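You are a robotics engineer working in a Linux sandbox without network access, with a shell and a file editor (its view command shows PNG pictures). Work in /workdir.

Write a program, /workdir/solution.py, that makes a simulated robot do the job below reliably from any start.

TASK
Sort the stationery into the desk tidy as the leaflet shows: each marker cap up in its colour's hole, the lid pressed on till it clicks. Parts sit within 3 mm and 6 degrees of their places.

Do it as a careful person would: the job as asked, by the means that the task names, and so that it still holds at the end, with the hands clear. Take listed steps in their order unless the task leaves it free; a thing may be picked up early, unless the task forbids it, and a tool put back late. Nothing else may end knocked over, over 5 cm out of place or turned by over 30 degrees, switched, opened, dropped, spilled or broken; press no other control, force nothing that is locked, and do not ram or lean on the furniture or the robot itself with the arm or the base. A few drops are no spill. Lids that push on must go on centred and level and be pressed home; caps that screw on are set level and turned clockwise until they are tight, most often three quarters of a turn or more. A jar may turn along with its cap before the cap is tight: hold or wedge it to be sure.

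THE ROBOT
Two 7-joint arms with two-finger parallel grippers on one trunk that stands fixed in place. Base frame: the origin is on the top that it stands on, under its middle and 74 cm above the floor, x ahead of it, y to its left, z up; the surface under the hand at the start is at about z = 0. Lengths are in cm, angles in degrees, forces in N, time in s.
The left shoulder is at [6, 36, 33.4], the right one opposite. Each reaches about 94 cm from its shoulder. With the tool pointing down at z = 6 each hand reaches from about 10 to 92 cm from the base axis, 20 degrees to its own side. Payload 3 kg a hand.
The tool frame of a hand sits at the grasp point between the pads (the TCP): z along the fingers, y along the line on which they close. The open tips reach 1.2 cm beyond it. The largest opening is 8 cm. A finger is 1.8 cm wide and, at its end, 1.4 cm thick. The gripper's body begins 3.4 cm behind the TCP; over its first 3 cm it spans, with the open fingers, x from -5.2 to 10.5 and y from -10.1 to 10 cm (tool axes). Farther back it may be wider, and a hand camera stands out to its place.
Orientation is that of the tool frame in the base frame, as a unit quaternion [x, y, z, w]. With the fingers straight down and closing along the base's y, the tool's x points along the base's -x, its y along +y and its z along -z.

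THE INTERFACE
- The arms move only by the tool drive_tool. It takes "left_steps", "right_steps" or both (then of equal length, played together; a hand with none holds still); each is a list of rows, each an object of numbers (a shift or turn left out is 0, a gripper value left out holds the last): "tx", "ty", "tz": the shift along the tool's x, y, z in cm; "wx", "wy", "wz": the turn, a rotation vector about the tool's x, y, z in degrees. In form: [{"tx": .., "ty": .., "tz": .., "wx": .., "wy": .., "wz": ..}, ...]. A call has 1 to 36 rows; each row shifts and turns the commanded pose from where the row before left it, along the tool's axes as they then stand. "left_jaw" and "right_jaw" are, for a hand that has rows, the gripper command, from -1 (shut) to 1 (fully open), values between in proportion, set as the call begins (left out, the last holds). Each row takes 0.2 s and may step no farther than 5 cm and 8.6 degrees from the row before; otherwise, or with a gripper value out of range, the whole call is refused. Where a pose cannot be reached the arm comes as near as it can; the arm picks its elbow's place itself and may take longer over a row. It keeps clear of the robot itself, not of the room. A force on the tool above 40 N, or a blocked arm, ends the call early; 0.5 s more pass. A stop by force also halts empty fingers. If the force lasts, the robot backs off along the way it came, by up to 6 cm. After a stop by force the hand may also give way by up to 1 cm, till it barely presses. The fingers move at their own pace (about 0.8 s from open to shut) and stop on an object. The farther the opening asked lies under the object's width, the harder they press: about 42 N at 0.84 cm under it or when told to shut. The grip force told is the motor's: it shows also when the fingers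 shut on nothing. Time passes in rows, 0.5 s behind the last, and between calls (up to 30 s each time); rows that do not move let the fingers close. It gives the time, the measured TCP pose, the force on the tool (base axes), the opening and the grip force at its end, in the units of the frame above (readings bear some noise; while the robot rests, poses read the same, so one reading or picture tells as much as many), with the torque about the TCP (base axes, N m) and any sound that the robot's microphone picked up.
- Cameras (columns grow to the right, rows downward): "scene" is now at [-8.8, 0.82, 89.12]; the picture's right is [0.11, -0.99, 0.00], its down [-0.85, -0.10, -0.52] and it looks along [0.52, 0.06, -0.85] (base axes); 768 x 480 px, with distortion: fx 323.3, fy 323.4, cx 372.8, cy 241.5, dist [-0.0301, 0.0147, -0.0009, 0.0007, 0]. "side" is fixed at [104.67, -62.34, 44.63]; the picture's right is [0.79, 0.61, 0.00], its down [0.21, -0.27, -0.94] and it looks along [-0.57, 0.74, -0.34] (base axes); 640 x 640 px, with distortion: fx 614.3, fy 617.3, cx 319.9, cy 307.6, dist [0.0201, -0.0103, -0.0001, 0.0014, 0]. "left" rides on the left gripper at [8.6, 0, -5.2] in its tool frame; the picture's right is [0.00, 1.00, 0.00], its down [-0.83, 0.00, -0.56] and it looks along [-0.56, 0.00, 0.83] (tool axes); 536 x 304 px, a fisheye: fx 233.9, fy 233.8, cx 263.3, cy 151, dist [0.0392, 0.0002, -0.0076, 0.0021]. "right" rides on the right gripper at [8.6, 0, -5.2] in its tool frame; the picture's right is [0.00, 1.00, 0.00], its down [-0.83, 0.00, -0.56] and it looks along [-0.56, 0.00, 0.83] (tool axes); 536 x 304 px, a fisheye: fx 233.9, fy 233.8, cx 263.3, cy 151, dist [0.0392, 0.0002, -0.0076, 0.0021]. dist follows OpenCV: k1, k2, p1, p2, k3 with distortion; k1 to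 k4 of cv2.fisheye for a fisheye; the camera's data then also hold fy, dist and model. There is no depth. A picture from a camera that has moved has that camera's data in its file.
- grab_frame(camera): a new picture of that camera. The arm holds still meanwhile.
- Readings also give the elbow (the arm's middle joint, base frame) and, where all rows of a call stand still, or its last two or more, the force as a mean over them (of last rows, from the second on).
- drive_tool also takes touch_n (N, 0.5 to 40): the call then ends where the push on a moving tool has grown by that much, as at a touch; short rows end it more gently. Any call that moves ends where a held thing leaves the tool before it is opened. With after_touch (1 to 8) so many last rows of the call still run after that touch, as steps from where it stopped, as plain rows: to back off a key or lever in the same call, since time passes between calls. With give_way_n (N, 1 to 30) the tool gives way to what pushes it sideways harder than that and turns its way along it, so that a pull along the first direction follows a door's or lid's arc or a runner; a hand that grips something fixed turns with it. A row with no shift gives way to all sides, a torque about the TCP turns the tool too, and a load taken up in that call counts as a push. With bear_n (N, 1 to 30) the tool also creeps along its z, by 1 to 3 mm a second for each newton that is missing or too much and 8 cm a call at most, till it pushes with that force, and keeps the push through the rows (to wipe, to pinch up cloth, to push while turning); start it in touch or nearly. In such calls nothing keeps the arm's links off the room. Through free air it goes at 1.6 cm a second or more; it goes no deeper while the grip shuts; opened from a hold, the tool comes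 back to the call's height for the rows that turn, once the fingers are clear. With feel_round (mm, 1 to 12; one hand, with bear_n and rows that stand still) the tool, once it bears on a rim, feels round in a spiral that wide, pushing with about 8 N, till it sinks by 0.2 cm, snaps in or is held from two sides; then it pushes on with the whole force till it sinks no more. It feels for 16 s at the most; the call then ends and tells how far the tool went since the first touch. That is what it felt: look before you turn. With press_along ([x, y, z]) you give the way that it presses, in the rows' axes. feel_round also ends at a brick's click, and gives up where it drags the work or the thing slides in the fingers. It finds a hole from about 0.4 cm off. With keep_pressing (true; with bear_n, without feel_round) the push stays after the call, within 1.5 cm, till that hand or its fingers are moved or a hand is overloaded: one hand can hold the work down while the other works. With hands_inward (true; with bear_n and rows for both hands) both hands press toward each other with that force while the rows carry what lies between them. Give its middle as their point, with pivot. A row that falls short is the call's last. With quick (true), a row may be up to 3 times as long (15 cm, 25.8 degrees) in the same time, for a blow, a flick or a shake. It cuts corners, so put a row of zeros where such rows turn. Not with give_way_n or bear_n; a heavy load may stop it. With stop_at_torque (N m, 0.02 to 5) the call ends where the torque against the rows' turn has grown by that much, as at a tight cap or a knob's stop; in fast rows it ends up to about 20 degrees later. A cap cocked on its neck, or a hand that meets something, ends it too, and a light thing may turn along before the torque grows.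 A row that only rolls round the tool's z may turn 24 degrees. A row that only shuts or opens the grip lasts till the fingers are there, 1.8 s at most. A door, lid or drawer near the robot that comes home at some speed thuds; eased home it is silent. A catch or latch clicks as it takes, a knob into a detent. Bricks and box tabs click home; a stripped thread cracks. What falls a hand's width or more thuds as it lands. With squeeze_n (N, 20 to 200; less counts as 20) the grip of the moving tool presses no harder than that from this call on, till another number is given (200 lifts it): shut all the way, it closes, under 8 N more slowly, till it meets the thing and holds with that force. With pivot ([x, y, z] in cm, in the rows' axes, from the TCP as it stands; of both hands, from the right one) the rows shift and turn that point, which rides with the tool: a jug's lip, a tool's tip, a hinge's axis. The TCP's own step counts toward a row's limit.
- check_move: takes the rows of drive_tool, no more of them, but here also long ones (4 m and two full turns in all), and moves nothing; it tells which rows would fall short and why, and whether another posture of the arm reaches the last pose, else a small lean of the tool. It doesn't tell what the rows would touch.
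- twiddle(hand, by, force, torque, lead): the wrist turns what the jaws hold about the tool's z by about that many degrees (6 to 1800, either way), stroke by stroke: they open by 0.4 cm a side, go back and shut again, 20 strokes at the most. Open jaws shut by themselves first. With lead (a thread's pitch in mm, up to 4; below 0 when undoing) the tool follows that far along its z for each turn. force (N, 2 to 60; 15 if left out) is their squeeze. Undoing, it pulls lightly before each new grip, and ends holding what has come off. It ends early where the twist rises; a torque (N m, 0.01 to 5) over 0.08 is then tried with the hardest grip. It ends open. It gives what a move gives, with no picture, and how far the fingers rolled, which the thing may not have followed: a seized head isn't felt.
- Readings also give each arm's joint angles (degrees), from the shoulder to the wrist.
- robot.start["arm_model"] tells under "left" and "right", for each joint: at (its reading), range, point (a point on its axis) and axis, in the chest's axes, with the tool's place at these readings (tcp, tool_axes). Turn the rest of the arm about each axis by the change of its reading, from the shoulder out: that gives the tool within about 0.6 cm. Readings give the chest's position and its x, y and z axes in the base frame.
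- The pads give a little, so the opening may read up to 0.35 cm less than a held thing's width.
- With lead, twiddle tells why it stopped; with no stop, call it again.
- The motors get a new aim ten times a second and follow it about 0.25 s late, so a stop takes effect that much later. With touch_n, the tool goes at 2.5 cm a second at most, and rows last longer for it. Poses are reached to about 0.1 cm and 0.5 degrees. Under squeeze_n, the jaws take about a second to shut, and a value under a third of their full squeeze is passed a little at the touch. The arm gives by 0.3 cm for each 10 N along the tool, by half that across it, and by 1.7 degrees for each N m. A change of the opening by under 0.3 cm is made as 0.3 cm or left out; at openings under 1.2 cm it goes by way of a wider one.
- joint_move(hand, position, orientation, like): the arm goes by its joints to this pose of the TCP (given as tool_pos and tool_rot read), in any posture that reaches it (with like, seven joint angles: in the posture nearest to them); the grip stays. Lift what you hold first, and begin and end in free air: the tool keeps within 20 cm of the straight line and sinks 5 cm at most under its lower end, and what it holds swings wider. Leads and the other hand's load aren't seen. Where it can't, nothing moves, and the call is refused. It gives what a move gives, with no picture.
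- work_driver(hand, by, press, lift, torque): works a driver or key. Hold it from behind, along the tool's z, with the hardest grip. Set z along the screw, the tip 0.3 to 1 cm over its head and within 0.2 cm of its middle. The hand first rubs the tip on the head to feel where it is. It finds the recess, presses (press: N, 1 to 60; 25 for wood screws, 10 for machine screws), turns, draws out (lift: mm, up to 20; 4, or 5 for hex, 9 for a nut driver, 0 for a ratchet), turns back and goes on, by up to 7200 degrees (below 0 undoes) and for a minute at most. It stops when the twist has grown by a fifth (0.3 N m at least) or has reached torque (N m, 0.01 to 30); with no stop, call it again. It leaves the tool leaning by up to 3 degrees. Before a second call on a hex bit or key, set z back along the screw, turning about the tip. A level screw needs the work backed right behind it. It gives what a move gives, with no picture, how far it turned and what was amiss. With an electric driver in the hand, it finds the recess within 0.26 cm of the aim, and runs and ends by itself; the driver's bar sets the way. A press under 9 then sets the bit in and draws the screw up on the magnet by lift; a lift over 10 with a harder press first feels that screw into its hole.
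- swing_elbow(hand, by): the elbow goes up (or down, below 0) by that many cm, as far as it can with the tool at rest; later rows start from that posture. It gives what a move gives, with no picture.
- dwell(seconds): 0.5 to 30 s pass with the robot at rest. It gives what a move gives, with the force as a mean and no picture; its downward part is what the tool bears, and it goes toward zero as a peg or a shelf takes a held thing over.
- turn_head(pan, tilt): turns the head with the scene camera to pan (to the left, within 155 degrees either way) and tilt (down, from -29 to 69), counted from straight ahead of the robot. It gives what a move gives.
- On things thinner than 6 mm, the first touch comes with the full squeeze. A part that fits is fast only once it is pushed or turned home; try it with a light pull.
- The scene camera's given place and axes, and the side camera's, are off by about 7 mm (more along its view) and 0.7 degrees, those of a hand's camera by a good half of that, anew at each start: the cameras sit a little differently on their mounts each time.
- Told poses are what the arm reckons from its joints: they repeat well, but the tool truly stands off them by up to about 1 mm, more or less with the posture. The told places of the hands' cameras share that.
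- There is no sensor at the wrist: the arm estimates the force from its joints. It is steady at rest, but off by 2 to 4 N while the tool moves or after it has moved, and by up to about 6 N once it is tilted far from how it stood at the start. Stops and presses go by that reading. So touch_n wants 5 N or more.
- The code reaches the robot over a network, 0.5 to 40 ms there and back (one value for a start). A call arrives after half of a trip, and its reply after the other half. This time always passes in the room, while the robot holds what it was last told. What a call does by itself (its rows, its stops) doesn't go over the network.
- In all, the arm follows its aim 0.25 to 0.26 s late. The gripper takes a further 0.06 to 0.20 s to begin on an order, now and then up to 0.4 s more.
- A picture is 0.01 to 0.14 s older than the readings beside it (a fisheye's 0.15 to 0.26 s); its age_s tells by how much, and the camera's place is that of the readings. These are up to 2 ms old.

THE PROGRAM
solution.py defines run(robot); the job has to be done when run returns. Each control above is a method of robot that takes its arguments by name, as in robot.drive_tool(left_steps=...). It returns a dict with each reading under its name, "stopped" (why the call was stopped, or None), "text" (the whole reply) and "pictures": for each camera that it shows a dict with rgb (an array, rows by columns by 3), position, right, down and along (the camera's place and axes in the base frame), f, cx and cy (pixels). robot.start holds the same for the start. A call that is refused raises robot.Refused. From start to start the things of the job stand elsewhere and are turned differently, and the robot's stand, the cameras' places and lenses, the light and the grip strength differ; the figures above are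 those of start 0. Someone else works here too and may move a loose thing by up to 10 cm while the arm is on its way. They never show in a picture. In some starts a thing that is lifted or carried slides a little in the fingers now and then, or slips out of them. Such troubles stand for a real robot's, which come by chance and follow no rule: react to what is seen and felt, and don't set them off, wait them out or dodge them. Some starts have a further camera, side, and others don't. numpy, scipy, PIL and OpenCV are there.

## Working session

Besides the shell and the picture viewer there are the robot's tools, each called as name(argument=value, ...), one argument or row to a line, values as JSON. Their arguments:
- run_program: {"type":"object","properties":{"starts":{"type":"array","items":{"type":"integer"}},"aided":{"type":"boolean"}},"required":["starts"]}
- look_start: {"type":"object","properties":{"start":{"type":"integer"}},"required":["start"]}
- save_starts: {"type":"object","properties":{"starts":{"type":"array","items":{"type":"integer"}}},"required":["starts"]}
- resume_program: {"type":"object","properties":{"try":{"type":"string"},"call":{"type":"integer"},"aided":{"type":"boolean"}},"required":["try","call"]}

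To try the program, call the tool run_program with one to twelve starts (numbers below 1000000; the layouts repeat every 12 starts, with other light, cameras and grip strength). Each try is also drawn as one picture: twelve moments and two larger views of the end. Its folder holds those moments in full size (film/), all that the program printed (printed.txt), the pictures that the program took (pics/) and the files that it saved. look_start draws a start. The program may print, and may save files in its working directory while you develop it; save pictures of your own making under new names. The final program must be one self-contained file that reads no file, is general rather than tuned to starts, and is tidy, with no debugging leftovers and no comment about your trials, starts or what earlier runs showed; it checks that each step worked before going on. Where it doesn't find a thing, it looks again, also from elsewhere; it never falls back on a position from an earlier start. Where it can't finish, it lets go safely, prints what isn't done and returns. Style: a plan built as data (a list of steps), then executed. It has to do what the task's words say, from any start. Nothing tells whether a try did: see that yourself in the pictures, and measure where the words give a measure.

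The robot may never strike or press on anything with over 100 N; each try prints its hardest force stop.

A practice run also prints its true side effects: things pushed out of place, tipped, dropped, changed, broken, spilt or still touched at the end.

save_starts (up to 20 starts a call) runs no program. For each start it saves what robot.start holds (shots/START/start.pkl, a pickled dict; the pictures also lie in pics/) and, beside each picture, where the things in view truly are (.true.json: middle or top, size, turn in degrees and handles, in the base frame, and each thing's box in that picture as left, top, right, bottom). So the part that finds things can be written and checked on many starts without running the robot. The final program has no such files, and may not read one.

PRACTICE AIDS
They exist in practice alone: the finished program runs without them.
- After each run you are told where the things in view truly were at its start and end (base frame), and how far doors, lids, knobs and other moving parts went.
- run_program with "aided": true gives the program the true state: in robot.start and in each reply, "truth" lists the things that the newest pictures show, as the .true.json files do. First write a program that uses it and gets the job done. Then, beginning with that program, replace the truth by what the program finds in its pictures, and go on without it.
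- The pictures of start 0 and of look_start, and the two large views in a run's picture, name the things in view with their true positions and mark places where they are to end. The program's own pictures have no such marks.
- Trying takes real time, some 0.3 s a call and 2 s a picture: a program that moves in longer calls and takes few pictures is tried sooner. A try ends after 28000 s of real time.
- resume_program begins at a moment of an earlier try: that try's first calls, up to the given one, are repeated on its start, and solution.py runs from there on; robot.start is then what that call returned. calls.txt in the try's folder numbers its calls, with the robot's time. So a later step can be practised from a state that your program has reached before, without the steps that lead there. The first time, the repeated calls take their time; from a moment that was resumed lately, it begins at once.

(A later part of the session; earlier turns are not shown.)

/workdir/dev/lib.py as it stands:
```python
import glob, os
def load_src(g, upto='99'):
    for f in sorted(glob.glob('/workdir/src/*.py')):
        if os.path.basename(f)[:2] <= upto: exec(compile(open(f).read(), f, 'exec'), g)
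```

```bash
cd /workdir && cat src/30_chain.py src/35_hand.py src/40_plan.py
```

```text
# ---------------------------------------------------------------- the arms


class Chain:
    """The kinematics of one arm."""

    EASY = np.array([0.0, 15.0, 0.0, 105.0, 0.0, 70.0, -45.0])
    STIFFNESS = np.array([0.4, 0.3, 1.0, 0.1, 0.5, 0.3, 0.05])

    def __init__(self, model, chest):
        self.zero = np.array(model["at"], float)
        self.low, self.high = np.array(model["range"], float).T
        self.points = apply(chest, model["point"])
        self.axes = unit(model["axis"]) @ chest[:3, :3].T
        self.tool = chest @ frame(Rotation.from_matrix(np.transpose(model["tool_axes"])).as_matrix(), model["tcp"])
        self.postures = {}

    def links(self, joints):
        """How each link has moved from where it stood in the model."""
        T, moved = np.eye(4), []
        for point, axis, angle in zip(self.points, self.axes, np.radians(joints - self.zero)):
            R = cv2.Rodrigues(axis * angle)[0]
            T = T @ frame(R, point - R @ point)
            moved.append(T)
        return np.array(moved)

    def pose(self, joints):
        return self.links(joints)[-1] @ self.tool

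    def margin(self, joints):
        return np.minimum(joints - self.low, self.high - joints).min()

    def solve(self, goal, joints, rounds=60):
        """Easy joint angles for a pose of the tool, found from the given ones; None if there are none."""
        for count in range(rounds):
            links = self.links(joints)
            now = links[-1] @ self.tool
            miss = np.r_[(goal[:3, 3] - now[:3, 3]) / 30, cv2.Rodrigues(goal[:3, :3] @ now[:3, :3].T)[0].ravel()]
            axes = np.einsum("kij,kj->ki", links[:, :3, :3], self.axes)
            points = np.einsum("kij,kj->ki", links[:, :3, :3], self.points) + links[:, :3, 3]
            J = np.c_[np.cross(axes, now[:3, 3] - points) / 30, axes].T
            over = np.maximum(joints - self.high + 25, 0) + np.minimum(joints - self.low - 25, 0)
            pull = -np.radians(self.STIFFNESS * (joints - self.EASY) + 8 * over)
            softness = 1 / (self.STIFFNESS + 8 * (over != 0) + 0.5)
            back = softness[:, None] * J.T @ np.linalg.inv(J * softness @ J.T + 1e-4 * np.eye(6))
            drift = softness * pull - back @ J @ (softness * pull) if count < rounds - 6 else 0 * pull
            if np.abs(miss).max() < 2e-3 and np.abs(drift).max() < 0.01:
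                return joints
            step = np.degrees(back @ miss + drift)
            joints = np.clip(joints + step / max(1, np.abs(step).max() / 20), self.low + 2, self.high - 2)
        return None

    def effort(self, joints):
        """How awkward a posture is: far from the easy one, near a joint's end, or reaching across the trunk."""
        across = max(0, abs(joints[0]) - 42) / 2.5
        return (self.STIFFNESS * (joints - self.EASY) ** 2).sum() / 1000 + max(0, 15 - self.margin(joints)) / 3 + across

    def posture(self, goal):
        """The easiest joint angles for a pose of the tool; None if it is out of reach."""
        key = goal.round(1).tobytes()
        if key not in self.postures:
            found = [self.solve(goal, np.array([0, 15, 0, 105, roll, 70, spin], float))
                     for roll, spin in ((0, -45), (0, 60), (0, -150), (80, 0), (-80, -45))]
            self.postures[key] = min((joints for joints in found if joints is not None), key=self.effort, default=None)
        return self.postures[key]

    def limbs(self, joints):
        """Points along the middle of the forearm and the wrist."""
        links = self.links(joints)
        elbow, wrist, flange = (apply(links[k], self.points[k]) for k in (3, 5, 6))
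        return np.vstack([np.linspace(elbow, wrist, 6), np.linspace(wrist, flange, 3)])
class Trouble(Exception):
    """Something went otherwise than meant; the step looks again and starts over."""


class Hand:
    """One arm with its gripper and its camera."""

    SQUEEZE, TOUCH = 25, 6

    def __init__(self, robot, side):
        self.robot, self.side, self.sign = robot, side, 1 if side == "left" else -1
        chest = frame(np.transpose(robot.start["chest axes"]), robot.start["chest position"])
        self.chain = Chain(robot.start["arm_model"][side], chest)
        self.mount, self.load, self.grasp = np.eye(4), None, None
        self.read(robot.start)
        self.lens = inverse(self.pose) @ View(robot.start["pictures"][side], self).told

    def read(self, reply):
        self.pose = frame(Rotation.from_quat(reply[self.side + "_tool_rot"]).as_matrix(), reply[self.side + "_tool_pos"])
        self.joints = np.array(reply[self.side + "_joint angles"], float)
        self.opening, self.text, self.stopped = reply[self.side + "_opening"], reply["text"], reply["stopped"]

    def nudge(self, twist):
        self.mount = self.mount @ from_twist(twist)

    def picture(self):
        return View(self.robot.grab_frame(camera=self.side)["pictures"][self.side], self)

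    def drive(self, poses, step=3.0, rest=1, opening=None, **options):
        """Go through poses in straight pieces. True if it ended at a touch that was asked for."""
        rows, at = [], self.pose
        for pose in poses:
            distance, angle = gap(at, pose)
            count = int(max(1, np.ceil(distance / step), np.ceil(angle / 8)))
            for ahead in [blend(at, pose, (k + 1) / count) for k in range(count)]:
                twist, at = to_twist(inverse(at) @ ahead), ahead
                rows.append(dict(zip(("tx", "ty", "tz", "wx", "wy", "wz"), [*twist[:3].tolist(), *np.degrees(twist[3:]).tolist()])))
        rows += [{"tx": 0.0}] * rest
        if opening is not None:
            options[self.side + "_jaw"] = float(np.clip(opening / 4 - 1, -1, 1))
        for first in range(0, len(rows), 36):
            self.read(self.robot.drive_tool(**{self.side + "_steps": rows[first:first + 36]}, **options))
            if self.stopped and "as much as was asked" in self.stopped:
                return True
            if self.stopped:
                raise Trouble(self.stopped)
        return False

    def settle(self, pose):
        for _ in range(5):
            distance, angle = gap(self.pose, pose)
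            if distance < 0.04 and angle < 0.3:
                return
            self.drive([pose if angle > 0.3 else frame(self.pose[:3, :3], pose[:3, 3])], step=1.5, rest=2)
        if distance > 0.3 or angle > 1.5:
            raise Trouble("the arm doesn't get to its pose")

    def feel(self, pose, step=0.25):
        """Go slowly toward a pose; True if something was touched on the way."""
        return self.drive([pose], step, rest=2, touch_n=self.TOUCH)

    def jaws(self, opening):
        self.drive([], rest=8 if opening == 0 else 6, opening=opening, squeeze_n=self.SQUEEZE)

    def holds(self):
        """Whether the fingers stand as far apart as the grasp is wide."""
        return abs(self.opening - self.grasp.width) < np.clip(self.grasp.width / 3, 0.12, 0.4)

    def drop(self):
        """Note that the load is no longer held."""
        thing, self.load = self.load, None
        thing.pose, thing.hand = self.pose @ thing.grip, None

    def back_off(self, opening):
        self.jaws(opening)
        self.drive([self.pose @ shift(z=-2.5)], 0.8, rest=0)
        self.drive([self.pose @ shift(z=-4.5)], 2.0, rest=2)

    def repose(self, pose, joints):
        """Take another posture, high in free air."""
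        orientation = Rotation.from_matrix(pose[:3, :3]).as_quat().tolist()
        self.read(self.robot.joint_move(hand=self.side, position=pose[:3, 3].tolist(), orientation=orientation, like=joints.tolist()))
        if self.stopped:
            raise Trouble(self.stopped)

    def aim(self, point, yaw, pitch, distance):
        """The pose of the tool that has a point in the middle of the picture."""
        camera = turn(Z, yaw) @ DOWN @ turn(Y, pitch) @ self.lens
        return shift(*(np.asarray(point) - distance * camera[:3, 2] - camera[:3, 3])) @ camera @ inverse(self.lens)
# ---------------------------------------------------------------- the plan


@dataclass(frozen=True, eq=False)
class Grasp:
    pose: np.ndarray     # of the tool, in the thing's frame
    width: float         # of the thing between the pads
    wide: float          # the opening on the way in
    loose: float         # the opening that lets go
    cost: float = 0.0


@dataclass(frozen=True, eq=False)
class Step:
    thing: str
    parent: str          # what it goes into
    place: np.ndarray    # its pose in the parent's frame
    grasps: list
    depth: float         # how far it sinks into the parent
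    fall: float = 0.0    # from how high it may be let go where the hand can't follow it down
    slack: float = 0.27  # how far from the middle of its place it may be seen
    press: bool = False  # whether it is pressed till it clicks
    sight: tuple = (0, 0)  # how far the hand stands back and nods to see the place past what it holds
    recheck: tuple = ()  # earlier things that are looked at again after this step


def from_above(places, yaws, *widths, cost=0.0):
    """Grasps with the tool pointing down; at a yaw of 0 it closes along the thing's y."""
    return [Grasp(shift(*place) @ turn(Z, yaw) @ DOWN, *widths, cost + (place is not places[0])) for place in places for yaw in yaws]


POT = from_above([(0, 0, 8.0)], (0, 90, 180, 270), 7.6, 8, 8)
GRID = from_above([(0, 0, 3.95)], (0, 90, 180, 270), 0.93, 3, 2.5)
MARKER = [Grasp(turn(Z, spin) @ frame(np.transpose([Z, X, Y]), (0, -0.4, 11.35)), 1.65, 3.2, 2.2) for spin in np.arange(0, 360, 22.5)]
CASE = [grasp for y in (4.475, -4.475) for grasp in from_above([(0, y, 3.5)], (0, 180), 0.28, 2.4, 1.4)]
DIVIDER = from_above([(0, 0, 3.5)], (90, 270), 0.2, 1.9, 1.3)
MEMO = (from_above([(0, 0, 2.05), (0, 1.8, 2.05), (0, -1.8, 2.05)], (90, 270), 5.05, 6.4, 6)
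        + from_above([(0, 0, 2.05)], (0, 180), 7.55, 8, 8, cost=3))
CLIP = from_above([(0, -2.5, 1.5)], (90, 270), 4.05, 5.4, 5) + from_above([(0, 0, 1.2)], (0, 180), 7.0, 8, 8, cost=3)
LID = from_above([(0, 0, 2.55)], (0, 180), 1.36, 3.2, 3)

MARKERS = ("green marker", "blue marker", "red marker", "black marker")

PLAN = [
    Step("pot", "base", shift(-11.8, 0, 1.0), POT, depth=0.8),
    Step("grid", "pot", shift(z=6.8), GRID, depth=2.2),
    *(Step(name, "grid", shift(*HOLES[name.split()[0]], -6.4), MARKER, depth=9.0, slack=0.4, sight=(10, 30),
           recheck=MARKERS if name == MARKERS[-1] else ()) for name in MARKERS),
    Step("case", "base", shift(5.2, 0, 1.0), CASE, depth=0.8),
    Step("first divider", "case", shift(-3.76, 0, 0.4), DIVIDER, depth=4.2, fall=2.8),
    Step("second divider", "case", shift(3.76, 0, 0.4), DIVIDER, depth=4.2, fall=2.8),
    Step("first memo block", "case", shift(z=0.4), MEMO, depth=4.2, fall=4.0),
    Step("second memo block", "case", shift(z=2.1), MEMO, depth=2.5, fall=4.0),
    Step("pink clip", "case", shift(-6.9, 0, 0.4), CLIP, depth=4.2, fall=4.8),
    Step("green clip", "case", shift(6.9, 0, 0.4), CLIP, depth=4.2, fall=4.8),
    Step("lid", "case", shift(z=3.8), LID, depth=0.8, press=True, recheck=MARKERS),
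]

# Where each hand's camera looks at first: x, y from the middle of that hand's half, yaw, pitch, distance.
SURVEY = [(57, 15, 0, 30, 34), (57, 0, 0, 30, 34), (57, -13, 0, 24, 34), (52, -10, 60, 10, 26),
          (51, -6, -85, 28, 25), (36, -12, -170, 0, 30), (46, 6, -170, 0, 28)]
HALVES = {"left": 33.0, "right": -7.0}
```

```bash
cd /workdir && cat src/50_job.py
```

```text
# ---------------------------------------------------------------- carrying it out

CLOSE = spread(0.1, 0.08, 0.15, 0.15)
HELD = np.r_[0.15, 0.02, 0.05, np.radians([0.7, 0.15, 0.15])]
SLID = np.r_[0.5, 0.02, 0.5, np.radians([0.7, 7, 0.3])]
BACK = shift(z=-7)
NUDGES = [(0, 0), (0, 0), (0, 0.2), (0, -0.2), (0.2, 0), (-0.2, 0), (0, 0.45), (0, -0.45)]


class Job:
    def __init__(self, robot):
        self.robot, self.room = robot, Room()
        self.hands = [Hand(robot, side) for side in HALVES]
        self.busy, self.shunned = None, []

    # ------------------------------------------------------------ moving

    def use(self, hand):
        """Make room for a hand: the other one goes aside."""
        for other in self.hands:
            if other is not hand and self.busy in (other, None):
                self.travel(other, shift(57, 3 + 48 * other.sign, 32) @ DOWN)
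        self.busy = hand

    def route(self, hand, goal):
        """The lowest way to a pose that is clear: straight up, over by the joints, straight down."""
        final = hand.chain.posture(goal)
        if final is None:
            raise Trouble("a pose is out of reach")
        load = (hand.load, hand.load.grip) if hand.load else ()
        hull = np.vstack([hand_body(8)[1], *([apply(hand.load.grip, hand.load.shape.hull)] if load else [])])
        ways = []
        for height in np.arange(max(hand.pose[2, 3], goal[2, 3]), 48, 2.5):
            ends = [shift(z=height - pose[2, 3]) @ pose for pose in (hand.pose, goal)]
            first, last = hand.chain.solve(ends[0], hand.joints, 8), hand.chain.solve(ends[1], final)
            if first is None:
                first = hand.chain.solve(ends[0], hand.joints)
            if first is None or last is None:
                continue
            postures = np.linspace(first, last, 2 + int(np.abs(last - first).max() / 4))
            poses = [ends[0], *(hand.chain.pose(joints) for joints in postures[1:-1]), ends[1]]
            room = min(min(self.room.clearance(pose, hand.opening, *load), self.room.elbow_room(hand.chain.limbs(joints)) + 1,
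                           apply(pose, hull)[:, 2].min() - 4.5) for pose, joints in zip(poses, postures))
            ways.append((room, poses, last))
            if room > 2:
                break
        if not ways:
            raise Trouble("there is no way to a pose")
        return max(ways, key=lambda way: way[0])[1:]

    def travel(self, hand, goal):
        poses, joints = self.route(hand, goal)
        hand.drive(poses[:1], 2.5, rest=0)
        hand.drive(poses[1:-1:2] + poses[-1:], 3.0 if hand.load else 4.0)
        if np.abs(hand.joints - joints).max() > 30 or gap(hand.pose, poses[-1])[0] > 1:
            high = shift(z=max(0, (34 if hand.load else 26) - poses[-1][2, 3])) @ poses[-1]
            hand.drive([shift(z=high[2, 3] - hand.pose[2, 3]) @ hand.pose])
            hand.repose(high, joints)
        hand.drive([goal], 2.0, rest=2)

    # ------------------------------------------------------------ looking

    def tidy(self):
        """The base with all that has been put into it."""
        return [self.room["base"], *self.riders(self.room["base"])]

    def riders(self, thing):
        return [rider for child in self.room.known() if child.parent is thing for rider in [child, *self.riders(child)]]

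    def look(self, hand):
        """A picture, with the camera's place trued on the tidy."""
        view = hand.picture()
        self.room.align(view, self.tidy(), CLOSE, CLOSE)
        return view

    def look_from(self, hand, pose):
        self.use(hand)
        self.travel(hand, pose)
        return hand.picture()

    def sweep(self):
        """Pictures of the whole bench: those from straight above, and the others."""
        above, aslant = [], []
        for hand in self.hands:
            for x, y, yaw, pitch, distance in SURVEY:
                pose = hand.aim((x, HALVES[hand.side] + hand.sign * y, 0), hand.sign * yaw, pitch, distance)
                if hand.chain.posture(pose) is not None and not hand.load:
                    (aslant if yaw else above).append(self.look_from(hand, pose))
        return above, aslant

    def circle(self, point, distance=24):
        """Pictures of a place from above, from three sides."""
        hand = min(self.hands, key=lambda hand: (hand.load is not None, abs(HALVES[hand.side] - point[1])))
        poses = [hand.aim(point, hand.sign * yaw, 22, distance) for yaw in (0, -80, -160)]
        return [self.look_from(hand, pose) for pose in poses if self.effort(hand, pose) < 10]

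    def relocate(self, thing, chart, stands, doubt):
        """Search a chart for a thing; what stands in it goes along."""
        before, riders = thing.pose, self.riders(thing)
        poses = [rider.pose for rider in riders]
        for rider in riders:
            rider.pose = None
        found = self.room.search(thing, chart, stands, doubt)
        if found and doubt is FREE:
            self.room.rest(thing, chart.views)
        if not found and riders:
            thing.pose = before
        for rider, pose in zip(riders, poses):
            rider.pose = thing.pose @ inverse(before) @ pose
        return found

    def find(self, thing, near=None, views=None):
        """Look for a thing: round a place if there is one, else or then all over the bench."""
        stands = [shift(z=z) @ rest for rest in thing.shape.rests for z in (0, BOARD, 2.2)]
        if near is not None:
            chart = Chart(views or self.circle([*near[:2], 2]), near[:2] - 18, near[:2] + 18)
            if self.relocate(thing, chart, stands, FREE):
                return
        if not self.relocate(thing, Chart(sum(self.sweep(), []), *BENCH), stands, FREE):
            raise Trouble(f"the {thing.name} isn't to be seen")

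    def review(self, point):
        """Look round a place anew, for the tidy and the loose things there."""
        views = self.circle([*point[:2], 2])
        for thing in self.room.known():
            if not thing.hand and not thing.parent and thing.name not in ("holder", "leaflet"):
                edges, _, count = self.room.support(thing, views)
                if np.linalg.norm(thing.middle[:2] - point[:2]) < 20 and count > 30 and edges < 0.7:
                    self.find(thing, thing.middle, views)

    # ------------------------------------------------------------ choosing

    def seats(self, step):
        """The poses in which a thing is in its place."""
        place = self.room[step.parent].pose @ step.place
        if step.thing == "grid":
            place = min((place @ turn(Z, yaw) for yaw in (0, 90, 180, 270)), key=lambda pose: gap(pose, self.room["base"].pose)[1])
        return [place @ spin for spin in self.room[step.thing].shape.spins]

    def error(self, step):
        """How far a thing is from its place, and by what angle."""
        thing = self.room[step.thing]
        seat = min(self.seats(step), key=lambda seat: gap(seat, thing.pose)[1])
        angle = lean(inverse(seat) @ thing.pose) if thing.shape.turns > 4 else gap(seat, thing.pose)[1]
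        return np.linalg.norm(thing.middle - apply(seat, thing.shape.middle)), angle

    def headroom(self, step, tool, grasp):
        """How far above a pose the hand has to stay to be clear, shut and opened, and how clear it is on its way down."""
        height, least, skip = step.depth + 1, 5.0, [self.room[step.thing]]
        for lower in np.linspace(height, 0, 1 + int(height / (0.1 if step.fall else 1.0))):
            room = min(self.room.clearance(shift(z=lower) @ tool, opening, skip=skip) for opening in (grasp.width, grasp.loose))
            if room < 0.13:
                break
            height, least = lower, min(least, room)
        return height, least

    def effort(self, hand, tool):
        joints = hand.chain.posture(tool)
        if joints is None or hand.chain.margin(joints) < 4:
            return np.inf
        room = self.room.elbow_room(hand.chain.limbs(joints))
        return hand.chain.effort(joints) + 2 * max(0, 2 - room) + 20 * (room < 0)

    def ways_in(self, step, hand, grasp, grip):
        """What each way of setting a held thing in its place costs, and the seat that it ends in."""
        ways = []
        for count, seat in enumerate(self.seats(step)):
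            tool = seat @ inverse(grip)
            cost = self.effort(hand, tool)
            if cost < np.inf:
                height, room = self.headroom(step, tool, grasp)
                if height <= step.fall:
                    ways.append((cost + height + (0 if height else 2 * max(0, 1 - room)), count))
        return ways

    def choose(self, step):
        """The hand and the grasp that suit a step best."""
        thing, choices = self.room[step.thing], []
        for grasp in step.grasps:
            tool = thing.pose @ grasp.pose
            if tool[2, 2] > 0.3 or apply(tool, hand_body(grasp.wide)[1])[:, 2].min() < apply(thing.pose, thing.shape.hull)[:, 2].min() - 0.15:
                continue
            room = min(self.room.clearance(tool @ shift(z=-back), grasp.wide, skip=[thing]) for back in (0, 2, 4.5, 7))
            for hand in self.hands if room > 0 else ():
                cost = grasp.cost + self.effort(hand, tool) + 5 * max(0, 0.8 - room) + 4 * self.shunned.count((hand, grasp))
                if cost < min((choice[0] for choice in choices), default=np.inf):
                    choices += [(cost + more, hand, grasp) for more, _ in self.ways_in(step, hand, grasp, inverse(grasp.pose))]
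        if not choices:
            raise Trouble(f"there is no way to take the {thing.name} to its place")
        return min(choices, key=lambda choice: choice[0])[1:]

    # ------------------------------------------------------------ handling

    def approach(self, step):
        """Bring a hand to where it sees the thing ahead of its fingers; gives the hand and the pose in which it takes it."""
        thing = self.room[step.thing]
        for _ in range(4):
            if thing.pose is None:
                self.find(thing)
            hand, grasp = self.choose(step)
            self.use(hand)
            hand.grasp = grasp
            hand.drive([], opening=grasp.wide)
            self.travel(hand, thing.pose @ grasp.pose @ BACK)
            view, middle, before = self.look(hand), thing.middle, thing.pose
            stand = shift(*-before[:2, 3]) @ before
            if not self.relocate(thing, Chart([view], middle[:2] - 13, middle[:2] + 13), [stand], LEVEL):
                self.find(thing, middle)
                continue
            thing.pose = min((thing.pose @ spin for spin in thing.shape.spins), key=lambda pose: gap(pose, before)[1])
            distance, angle = gap(before, thing.pose)
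            if distance < 0.8 and angle < 6:
                return hand, view.drift @ thing.pose @ grasp.pose
        raise Trouble(f"the {thing.name} isn't where it was seen")

    def pick(self, step, hand, tool):
        thing, grasp = self.room[step.thing], hand.grasp
        hand.drive([tool @ shift(z=-2.5)], 2.0)
        hand.settle(tool @ shift(z=-2.5))
        grounded = apply(tool, [0, 0, 1.2])[2] < apply(thing.pose, thing.shape.hull)[:, 2].min() + 0.15
        if hand.feel(tool @ shift(z=0.3 * grounded), 0.3):
            hand.drive([hand.pose @ shift(z=-0.1)])
        short = apply(inverse(hand.pose), tool[:3, 3])[2]
        if short < 0.5:
            hand.jaws(0)
        if short >= 0.5 or not hand.holds():
            self.shunned.append((hand, grasp))
            hand.back_off(grasp.wide)
            raise Trouble(f"the fingers didn't get hold of the {thing.name}")
        way = 5 * Z
        if self.room[step.parent].pose is not None and self.error(step)[0] < 1.5:
            way = (step.depth + 1.5) * thing.pose[:3, 2]
        thing.grip = thing.first_grip = shift(z=short) @ inverse(grasp.pose)
        thing.origin = thing.pose
        thing.hand, thing.parent, hand.load = hand, None, thing
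        hand.drive([shift(*1.2 * unit(way)) @ hand.pose], 0.4, rest=0)
        hand.drive([shift(*way) @ hand.pose], 1.5)

    def line_up(self, step, hand):
        """See how the thing sits in the hand, and that the tidy still stands where it stood; gives the picture."""
        thing, parent, view = hand.load, self.room[step.parent], self.look(hand)
        fits = []
        for doubt, bias in ((HELD, 0.12), (SLID, 0)):
            thing.grip = thing.first_grip
            fits.append((self.room.refine(thing, [view], doubt) + bias, thing.grip))
        thing.grip = max(fits, key=lambda fit: fit[0])[1]
        edges, _, counts = np.transpose([self.room.support(part, [view]) for part in self.tidy()])
        view.trued = counts.sum() > 25
        if view.trued and np.average(edges, weights=counts) < 0.55:
            raise Trouble("the tidy isn't where it was")
        self.room.fit({parent: spread(0.07, 0.005, 0.05, 0.7)}, [view], [parent], (3, 2))
        return view

    def put(self, step):
        thing = self.room[step.thing]
        hand, hover, drift = thing.hand, max(step.depth, step.fall) + 1, np.eye(4)
        ways = self.ways_in(step, hand, hand.grasp, thing.grip)
        if not ways:
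            self.put_back(hand)
            raise Trouble(f"the {thing.name} can't be set in as it was held")
        seat = self.seats(step)[min(ways)[1]]
        back, nod = step.sight
        self.use(hand)
        self.travel(hand, shift(z=hover + (0 if back else 4)) @ seat @ inverse(thing.grip) @ shift(z=-back) @ turn(Y, -nod))
        for nudge in NUDGES:
            for _ in range(3):
                view = self.line_up(step, hand)
                drift = view.drift if view.trued else drift
                seat = min(self.seats(step), key=lambda other: gap(other, seat)[1])
                tool = seat @ inverse(thing.grip)
                goal = drift @ seat @ shift(*nudge) @ inverse(thing.grip)
                distance, angle = gap(hand.pose, shift(z=hover) @ goal)
                hand.settle(shift(z=hover) @ goal)
                if distance < 0.3 and angle < 1.5:
                    break
            if self.lower(step, hand, goal, min(self.headroom(step, tool, hand.grasp)[0], step.fall)):
                break
            hand.drive([shift(z=hover) @ goal], 1.5, rest=2)
        else:
            raise Trouble(f"the {thing.name} doesn't go in")
        if step.press:
            self.press(hand)
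        hand.drop()
        thing.pose = seat
        hand.back_off(hand.grasp.loose)

    def lower(self, step, hand, tool, height):
        """Lower a thing into its place, or to a height above it; False if it is held up."""
        if height:
            touched = hand.feel(shift(z=height) @ tool, 0.3)
        else:
            touched = step.depth > 2 and hand.feel(shift(z=1) @ tool, 0.4)
            touched = touched or hand.feel(shift(z=-0.25) @ tool, 0.2)
        return not touched or hand.pose[2, 3] - tool[2, 3] < (height + 0.3 if height else min(0.7, step.depth / 2))

    def press(self, hand):
        for force in (20, 30):
            hand.drive([], rest=12, bear_n=force)
            if "snap" in hand.text or "click" in hand.text:
                return
        raise Trouble("the lid doesn't click")

    def put_back(self, hand):
        """Set the load down where it was taken from."""
        thing = hand.load
        tool = thing.origin @ inverse(thing.grip)
        self.use(hand)
        self.travel(hand, shift(z=3) @ tool)
        hand.feel(shift(z=-0.3) @ tool)
        hand.drop()
        hand.back_off(hand.grasp.loose)

    def seated(self, step, views):
        """Whether the pictures show a thing in its place."""
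        thing = self.room[step.thing]
        self.room.refine(thing, views, spread(0.2, 0.2, 1.5, 2))
        merit = self.room.rest(thing, views, self.seats(step)[0], [shift()], 0.15)
        distance, angle = self.error(step)
        return merit > SURE and distance < step.slack and angle < 4.5

    def inspect(self, step, views):
        """Make sure that a thing is in its place, if need be from more sides; if it isn't, find where it is."""
        thing = self.room[step.thing]
        pose, thing.parent = thing.pose, self.room[step.parent]
        if views and self.seated(step, views):
            return True
        thing.pose = pose
        views = self.circle([*thing.middle[:2], apply(pose, thing.shape.hull)[:, 2].max()], 17)
        for view in views:
            self.room.align(view, [part for part in self.tidy() if part is not thing], CLOSE, CLOSE)
        if self.seated(step, views):
            return True
        thing.parent = None
        if self.room.refine(thing, views, spread(0.5, 0.5, 5, 6)) < SURE + 0.1:
            self.find(thing, thing.middle, views)
        return False

    def recover(self, step):
        """After a trouble: get the hand clear and look round the place anew."""
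        hand, thing = self.busy, self.room[step.thing]
        hand.drive([], rest=3)
        if hand.load and not hand.holds():
            hand.drop()
            hand.jaws(hand.grasp.loose)
            hand.drive([shift(z=6) @ hand.pose], 1.5)
            near, thing.pose = thing.middle, None
            self.find(thing, near)
        else:
            hand.drive([shift(z=4) @ hand.pose], 1.5)
            self.review(self.room["base"].middle if thing.hand or thing.pose is None else thing.middle)

    def do(self, step):
        """Carry out one step; True if its thing is in its place after it."""
        thing, troubled = self.room[step.thing], False
        for _ in range(6):
            try:
                if troubled:
                    self.recover(step)
                troubled = False
                if self.room["base"].pose is None:
                    self.find(self.room["base"])
                if not thing.hand and thing.pose is not None and self.error(step)[0] < 0.5 and self.inspect(step, []):
                    return True
                if not thing.hand:
                    self.pick(step, *self.approach(step))
                self.put(step)
                if self.inspect(step, [self.look(self.busy)]):
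                    return True
                print(f"{step.thing}: not in its place")
            except Trouble as trouble:
                print(f"{step.thing}: {trouble}")
                troubled = True
        return False

    def recheck(self, names):
        """Look at things that were done before, and do over what has been upset."""
        steps = [step for step in PLAN if step.thing in names]
        views = self.circle(self.room["grid"].middle + 3 * Z, 18) if steps else []
        for view in views:
            self.room.align(view, self.tidy(), CLOSE, CLOSE)
        return all([self.seated(step, views) or self.do(step) for step in steps])

    def run(self):
        self.room.survey(*self.sweep())
        left = list(PLAN)
        while left and self.do(left[0]) and self.recheck(left[0].recheck):
            left.pop(0)
        for hand in self.hands:
            if hand.load:
                self.put_back(hand)
        self.use(None)
        print("Not done: " + ", ".join(step.thing for step in left) if left else "Everything is in its place.")


def run(robot):
    Job(robot).run()
```

```bash
cd /workdir && cat dev/wrap.py dev/lg.sh dev/off.py; ls runs | tail -30
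```

```text
# ======================================================================== practice log
import time as _time, pickle as _pickle, traceback as _tb
np.set_printoptions(precision=2, suppress=True, linewidth=220)
_log = open('log.txt', 'w'); _S = dict(truth={}, t=0, calls=0, pic=0, all={})
def L(*a): print('%4d %6.1f' % (_S['calls'], _S['t']), *a, file=_log, flush=True)
def _fmt(T): return 'None' if T is None else '%s y%.1f l%.1f' % (T[:3, 3].round(2), heading(T), lean(T))
_NAMES = {'bamboo base':'base','mesh pot':'pot','marker grid':'grid','frosted case':'case','frosted lid':'lid','slotted block':'holder','big pink clip':'pink clip','big green clip':'green clip','memo block':'block','divider':'divider'}
def _truth(thing):
    c = [t for t in _S['truth'] if (_NAMES.get(t['name'], t['name'].replace(' flipchart', '')) in (thing.name, thing.name.split()[-1]))]
    if not c or (thing.pose is None and not thing.hand): return ''
    P = thing.hand.pose @ thing.grip if thing.hand else thing.pose
    m = apply(P, thing.shape.middle - ([0, 0, .3] if 'clip' in thing.name else 0))
    t = min(c, key=lambda t: np.linalg.norm(m - t['centre'])); per = 360 / thing.shape.turns if 'marker' not in thing.name else 360
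    return 'TRUE d%s dy%.1f tilt%s' % ((m - t['centre']).round(2), (heading(P) - t['yaw'] + per / 2) % per - per / 2, t['tilt'])
class _Robot:
    def __init__(s, r): s.r = r; s.start = r.start; s.Refused = r.Refused
    def __getattr__(s, n):
        def f(**k):
            r = getattr(s.r, n)(**k); _S['calls'] += 1; _S['t'] = r.get('time', _S['t'])
            if n == 'grab_frame' and 'truth' in r: _S['truth'] = r['truth']
            if n == 'joint_move': L('   joint_move', k['hand'], np.array(k['like']))
            heard = [l for l in r['text'].split('\n') if l.startswith('heard')]
            if r.get('stopped') or heard:
                h = 'left' if 'left_steps' in k or k.get('hand') == 'left' else 'right'
                L('   stop', 'touch' if 'asked' in (r.get('stopped') or '') else (r.get('stopped') or '')[:160], heard, r.get(h + '_tool_pos'), r.get(h + '_wrist_force'), r.get(h + '_opening'), r.get(h + '_joint angles') if 'asked' not in (r.get('stopped') or 'asked') else '')
            return r
        return f
def _wrap(cls, name, after=None, before=None):
    f = getattr(cls, name)
    def g(s, *a, **k):
        if before: before(s, *a, **k)
        r = f(s, *a, **k)
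        if after: after(s, r, *a, **k)
        return r
    setattr(cls, name, g)
def _overlay(room, v, name, things=None):
    im = cv2.resize(np.clip(v.image * 1.15, 0, 255).astype(np.uint8)[..., ::-1], None, fx=1.5, fy=1.5, interpolation=cv2.INTER_CUBIC)
    for s in room.sights([v], things or room.known(), 3):
        for p, m, t in zip(s.pixel, *s.misses()):
            q = np.rint((p + .5) * 1.5 - .5).astype(int); im[q[1]:q[1] + 2, q[0]:q[0] + 2] = (0, 255, 0) if t > .3 and abs(m) < 1.2 else (0, 255, 255) if t > .3 else (0, 0, 255)
    cv2.imwrite('o%03d_%s.jpg' % (_S['calls'], name.replace(' ', '')), im)
_states = []
def _pic(s, r):
    _S['view'] = r; room = _S['job'].room
    _states.append(dict(call=_S['calls'], side=s.side, opening=s.opening, mount=s.mount, tool=s.pose, truth=_S['truth'], step=_S.get('step'),
        things={n: (t.pose, t.hand and t.hand.side, t.grip, t.first_grip, t.parent and t.parent.name) for n, t in room.things.items()}))
_wrap(Hand, 'picture', _pic)
_wrap(Hand, 'jaws', lambda s, r, o: L('   jaws', o, s.opening, s.pose[:3, 3]))
def _tr(s, r, t, *a): _S['trials'] = [(round(float(x[0]), 2), round(float(x[1]), 2)) for x in r]
_wrap(Room, 'trials', _tr)
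_wrap(Room, 'search', lambda s, r, t, *a, **k: L('  search', t.name, r, _fmt(t.pose), _S['trials'], _truth(t)))
_D = [1, 1, 1, 57, 57, 57]
_wrap(Room, 'survey', lambda s, r, a, b: ([L('mount', v.hand.side, to_twist(v.hand.mount) * _D) for v in (a[0], a[-1])], [L('  found', t.name, _fmt(t.pose), '' if t.pose is None else round(s.merit(t, a + b), 2), _truth(t)) for t in s.things.values()]))
_wrap(Job, 'choose', lambda s, r, st, *a: L(' choose', st.thing, r[0].side, st.grasps.index(r[1]), r[0].chain.posture(s.room[st.thing].pose @ r[1].pose).round()))
_wrap(Job, 'route', lambda s, r, h, g: _S.update(route=r))
_wrap(Job, 'travel', lambda s, r, h, g: L('   travel', h.side, g[:3, 3], 'via %.0f' % _S['route'][0][-1][2, 3], h.joints.round().astype(int), 'dev %d' % np.abs(h.joints - h.chain.posture(g)).max(), 'elbow %.1f' % s.room.elbow_room(h.chain.limbs(h.joints))))
_wrap(Job, 'approach', lambda s, r, st, *a: (L(' approach', _fmt(s.room[st.thing].pose), to_twist(_S['view'].offset) * _D, _truth(s.room[st.thing])), _overlay(s.room, _S['view'], 'pre' + st.thing)))
def _lu(s, r, st, hand):
    t = hand.load; p = s.room[st.parent]
    L('  line_up grip', to_twist(t.grip @ hand.grasp.pose) * _D, np.round(s.room.support(t, [r]), 2), _truth(t), '| parent', np.round(s.room.support(p, [r]), 2), _truth(p), 'off', to_twist(r.offset) * _D); _overlay(s.room, r, 'hover' + st.thing)
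_wrap(Job, 'line_up', _lu)
_wrap(Job, 'lower', lambda s, r, st, h, tool, height: L('  lower', r, 'height %.2f' % height, h.pose[:3, 3] - tool[:3, 3]))
def _ins(s, r, st, views):
    t = s.room[st.thing]; L(' seated', st.thing, r, np.round(s.error(st), 2), to_twist(inverse(min(s.seats(st), key=lambda p: gap(p, t.pose)[1])) @ t.pose) * _D, np.round(s.room.support(t, views), 2), _truth(t))
    if views: _overlay(s.room, views[-1], 'done' + st.thing)
_wrap(Job, 'seated', _ins)
_wrap(Job, 'do', before=lambda s, st: (L('=====', st.thing), _S.update(step=st.thing)))
_print = print; _LIMIT = 5
def print(*a, **k):
    _print(*a, **k)
    if 'file' not in k:
        L('PRINT', *a); _S['prints'] = _S.get('prints', 0) + 1
        if _S['prints'] == _LIMIT: raise RuntimeError('enough')
def run(robot):
    t0 = _time.process_time()
    try: _S['job'] = Job(_Robot(robot)); _S['job'].run()
    except Exception: L(_tb.format_exc()); _print(_tb.format_exc()[-700:])
    _pickle.dump(_states, open('states.pkl', 'wb'))
    L('cpu', _time.process_time() - t0)
# usage: lg.sh run from-pattern count [extra grep -v]
sed -n "/$2/,\$p" /workdir/runs/$1/log.txt | grep -v -E "${4:-travel}" | head -$3 | sed 's/  */ /g; s/\[ /[/g; s/ \]/]/g; s/-0\. /0 /g; s/0\. /0 /g' | cut -c1-${5:-250}
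import sys,glob,json,pickle,time,os
sys.path.insert(0,'/workdir/dev')
from lib import load_src
load_src(globals(),'29')
np.set_printoptions(precision=2,suppress=True,linewidth=200)
MOUNT0=frame(Rotation.from_matrix(np.array([[0,1,0],[-.8268,0,-.5625],[-.5625,0,.8268]]).T).as_matrix(),[8.63,0,-5.22])
class H:
    def __init__(s,side): s.side=side; s.mount=np.eye(4); s.opening=8
    def nudge(s,t): s.mount=s.mount@from_twist(t)
def mkview(f,hands,opening=8):
    d=json.load(open(f[:-4]+'.json')); d['rgb']=cv2.imread(f)[...,::-1].copy(); h=hands[f.split('_')[-1][:-4]]
    h.pose=frame(Rotation.from_matrix(np.transpose([d['right'],d['down'],d['along']])).as_matrix(),d['position'])@inverse(MOUNT0); h.opening=opening
    v=View(d,h); v.f=f; v.rgb=d['rgb']; return v
def hands(): return dict(left=H('left'),right=H('right'))
def truth_poses(T):
    out={}; n={'memo':0,'div':0}
    for t in T:
        nm=t['name']; c=np.array(t['centre'],float); P=shift(*c)@turn(Z,t['yaw'])
        if 'flipchart' in nm: out[nm.split()[0]+' marker']=shift(c[0],c[1],.9)@turn(Z,t['yaw'])@SHAPES['red marker'].rests[0]; continue
        k={'bamboo base':'base','mesh pot':'pot','marker grid':'grid','frosted case':'case','frosted lid':'lid','slotted block':'holder','big pink clip':'pink clip','big green clip':'green clip'}.get(nm)
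        if nm=='memo block': k=('first','second')[n['memo']]+' memo block'; n['memo']+=1
        if nm=='divider': k=('first','second')[n['div']]+' divider'; n['div']+=1
        if k is None: continue
        P[2,3]=1.4 if 'divider' in k else .9; out[k]=P
    return out
def draw(room,views,out,scale=1.5,cols=3,things=None):
    ims=[]
    for v in views:
        im=cv2.resize(v.rgb[...,::-1],None,fx=scale,fy=scale,interpolation=cv2.INTER_CUBIC)
        im=np.clip(im*(150/np.percentile(im,85)),0,255).astype(np.uint8)
        for s in room.sights([v],things or room.known(),3):
            m,t=s.misses()
            for p,mm,tt in zip(s.pixel,m,t):
                c=(0,255,0) if tt>.3 and abs(mm)<1 else (0,255,255) if tt>.3 else (0,0,255)
                q=np.rint((p+.5)*scale-.5).astype(int); im[q[1]:q[1]+2,q[0]:q[0]+2]=c
        cv2.putText(im,os.path.basename(v.f),(4,14),0,.5,(0,255,255),1); ims.append(im)
    while len(ims)%cols: ims.append(np.zeros_like(ims[0]))
    cv2.imwrite(out,np.vstack([np.hstack(ims[i:i+cols]) for i in range(0,len(ims),cols)]))
def survey_views(run,hs):
    return [mkview(f,hs) for f in sorted(glob.glob(run+'/pics/*.png')) if ('left' in f or 'right' in f) and '/000_' not in f]
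002_start5
003_start5
005_start3
006_start3
007_start3
008_start3
009_start120
009_start121
009_start122
009_start123
009_start124
009_start125
009_start126
009_start127
009_start128
009_start129
009_start130
009_start131
010_start132
010_start135
011_start132
011_start135
012_start133
012_start134
013_start133
013_start134
014_start135
014_start136
```

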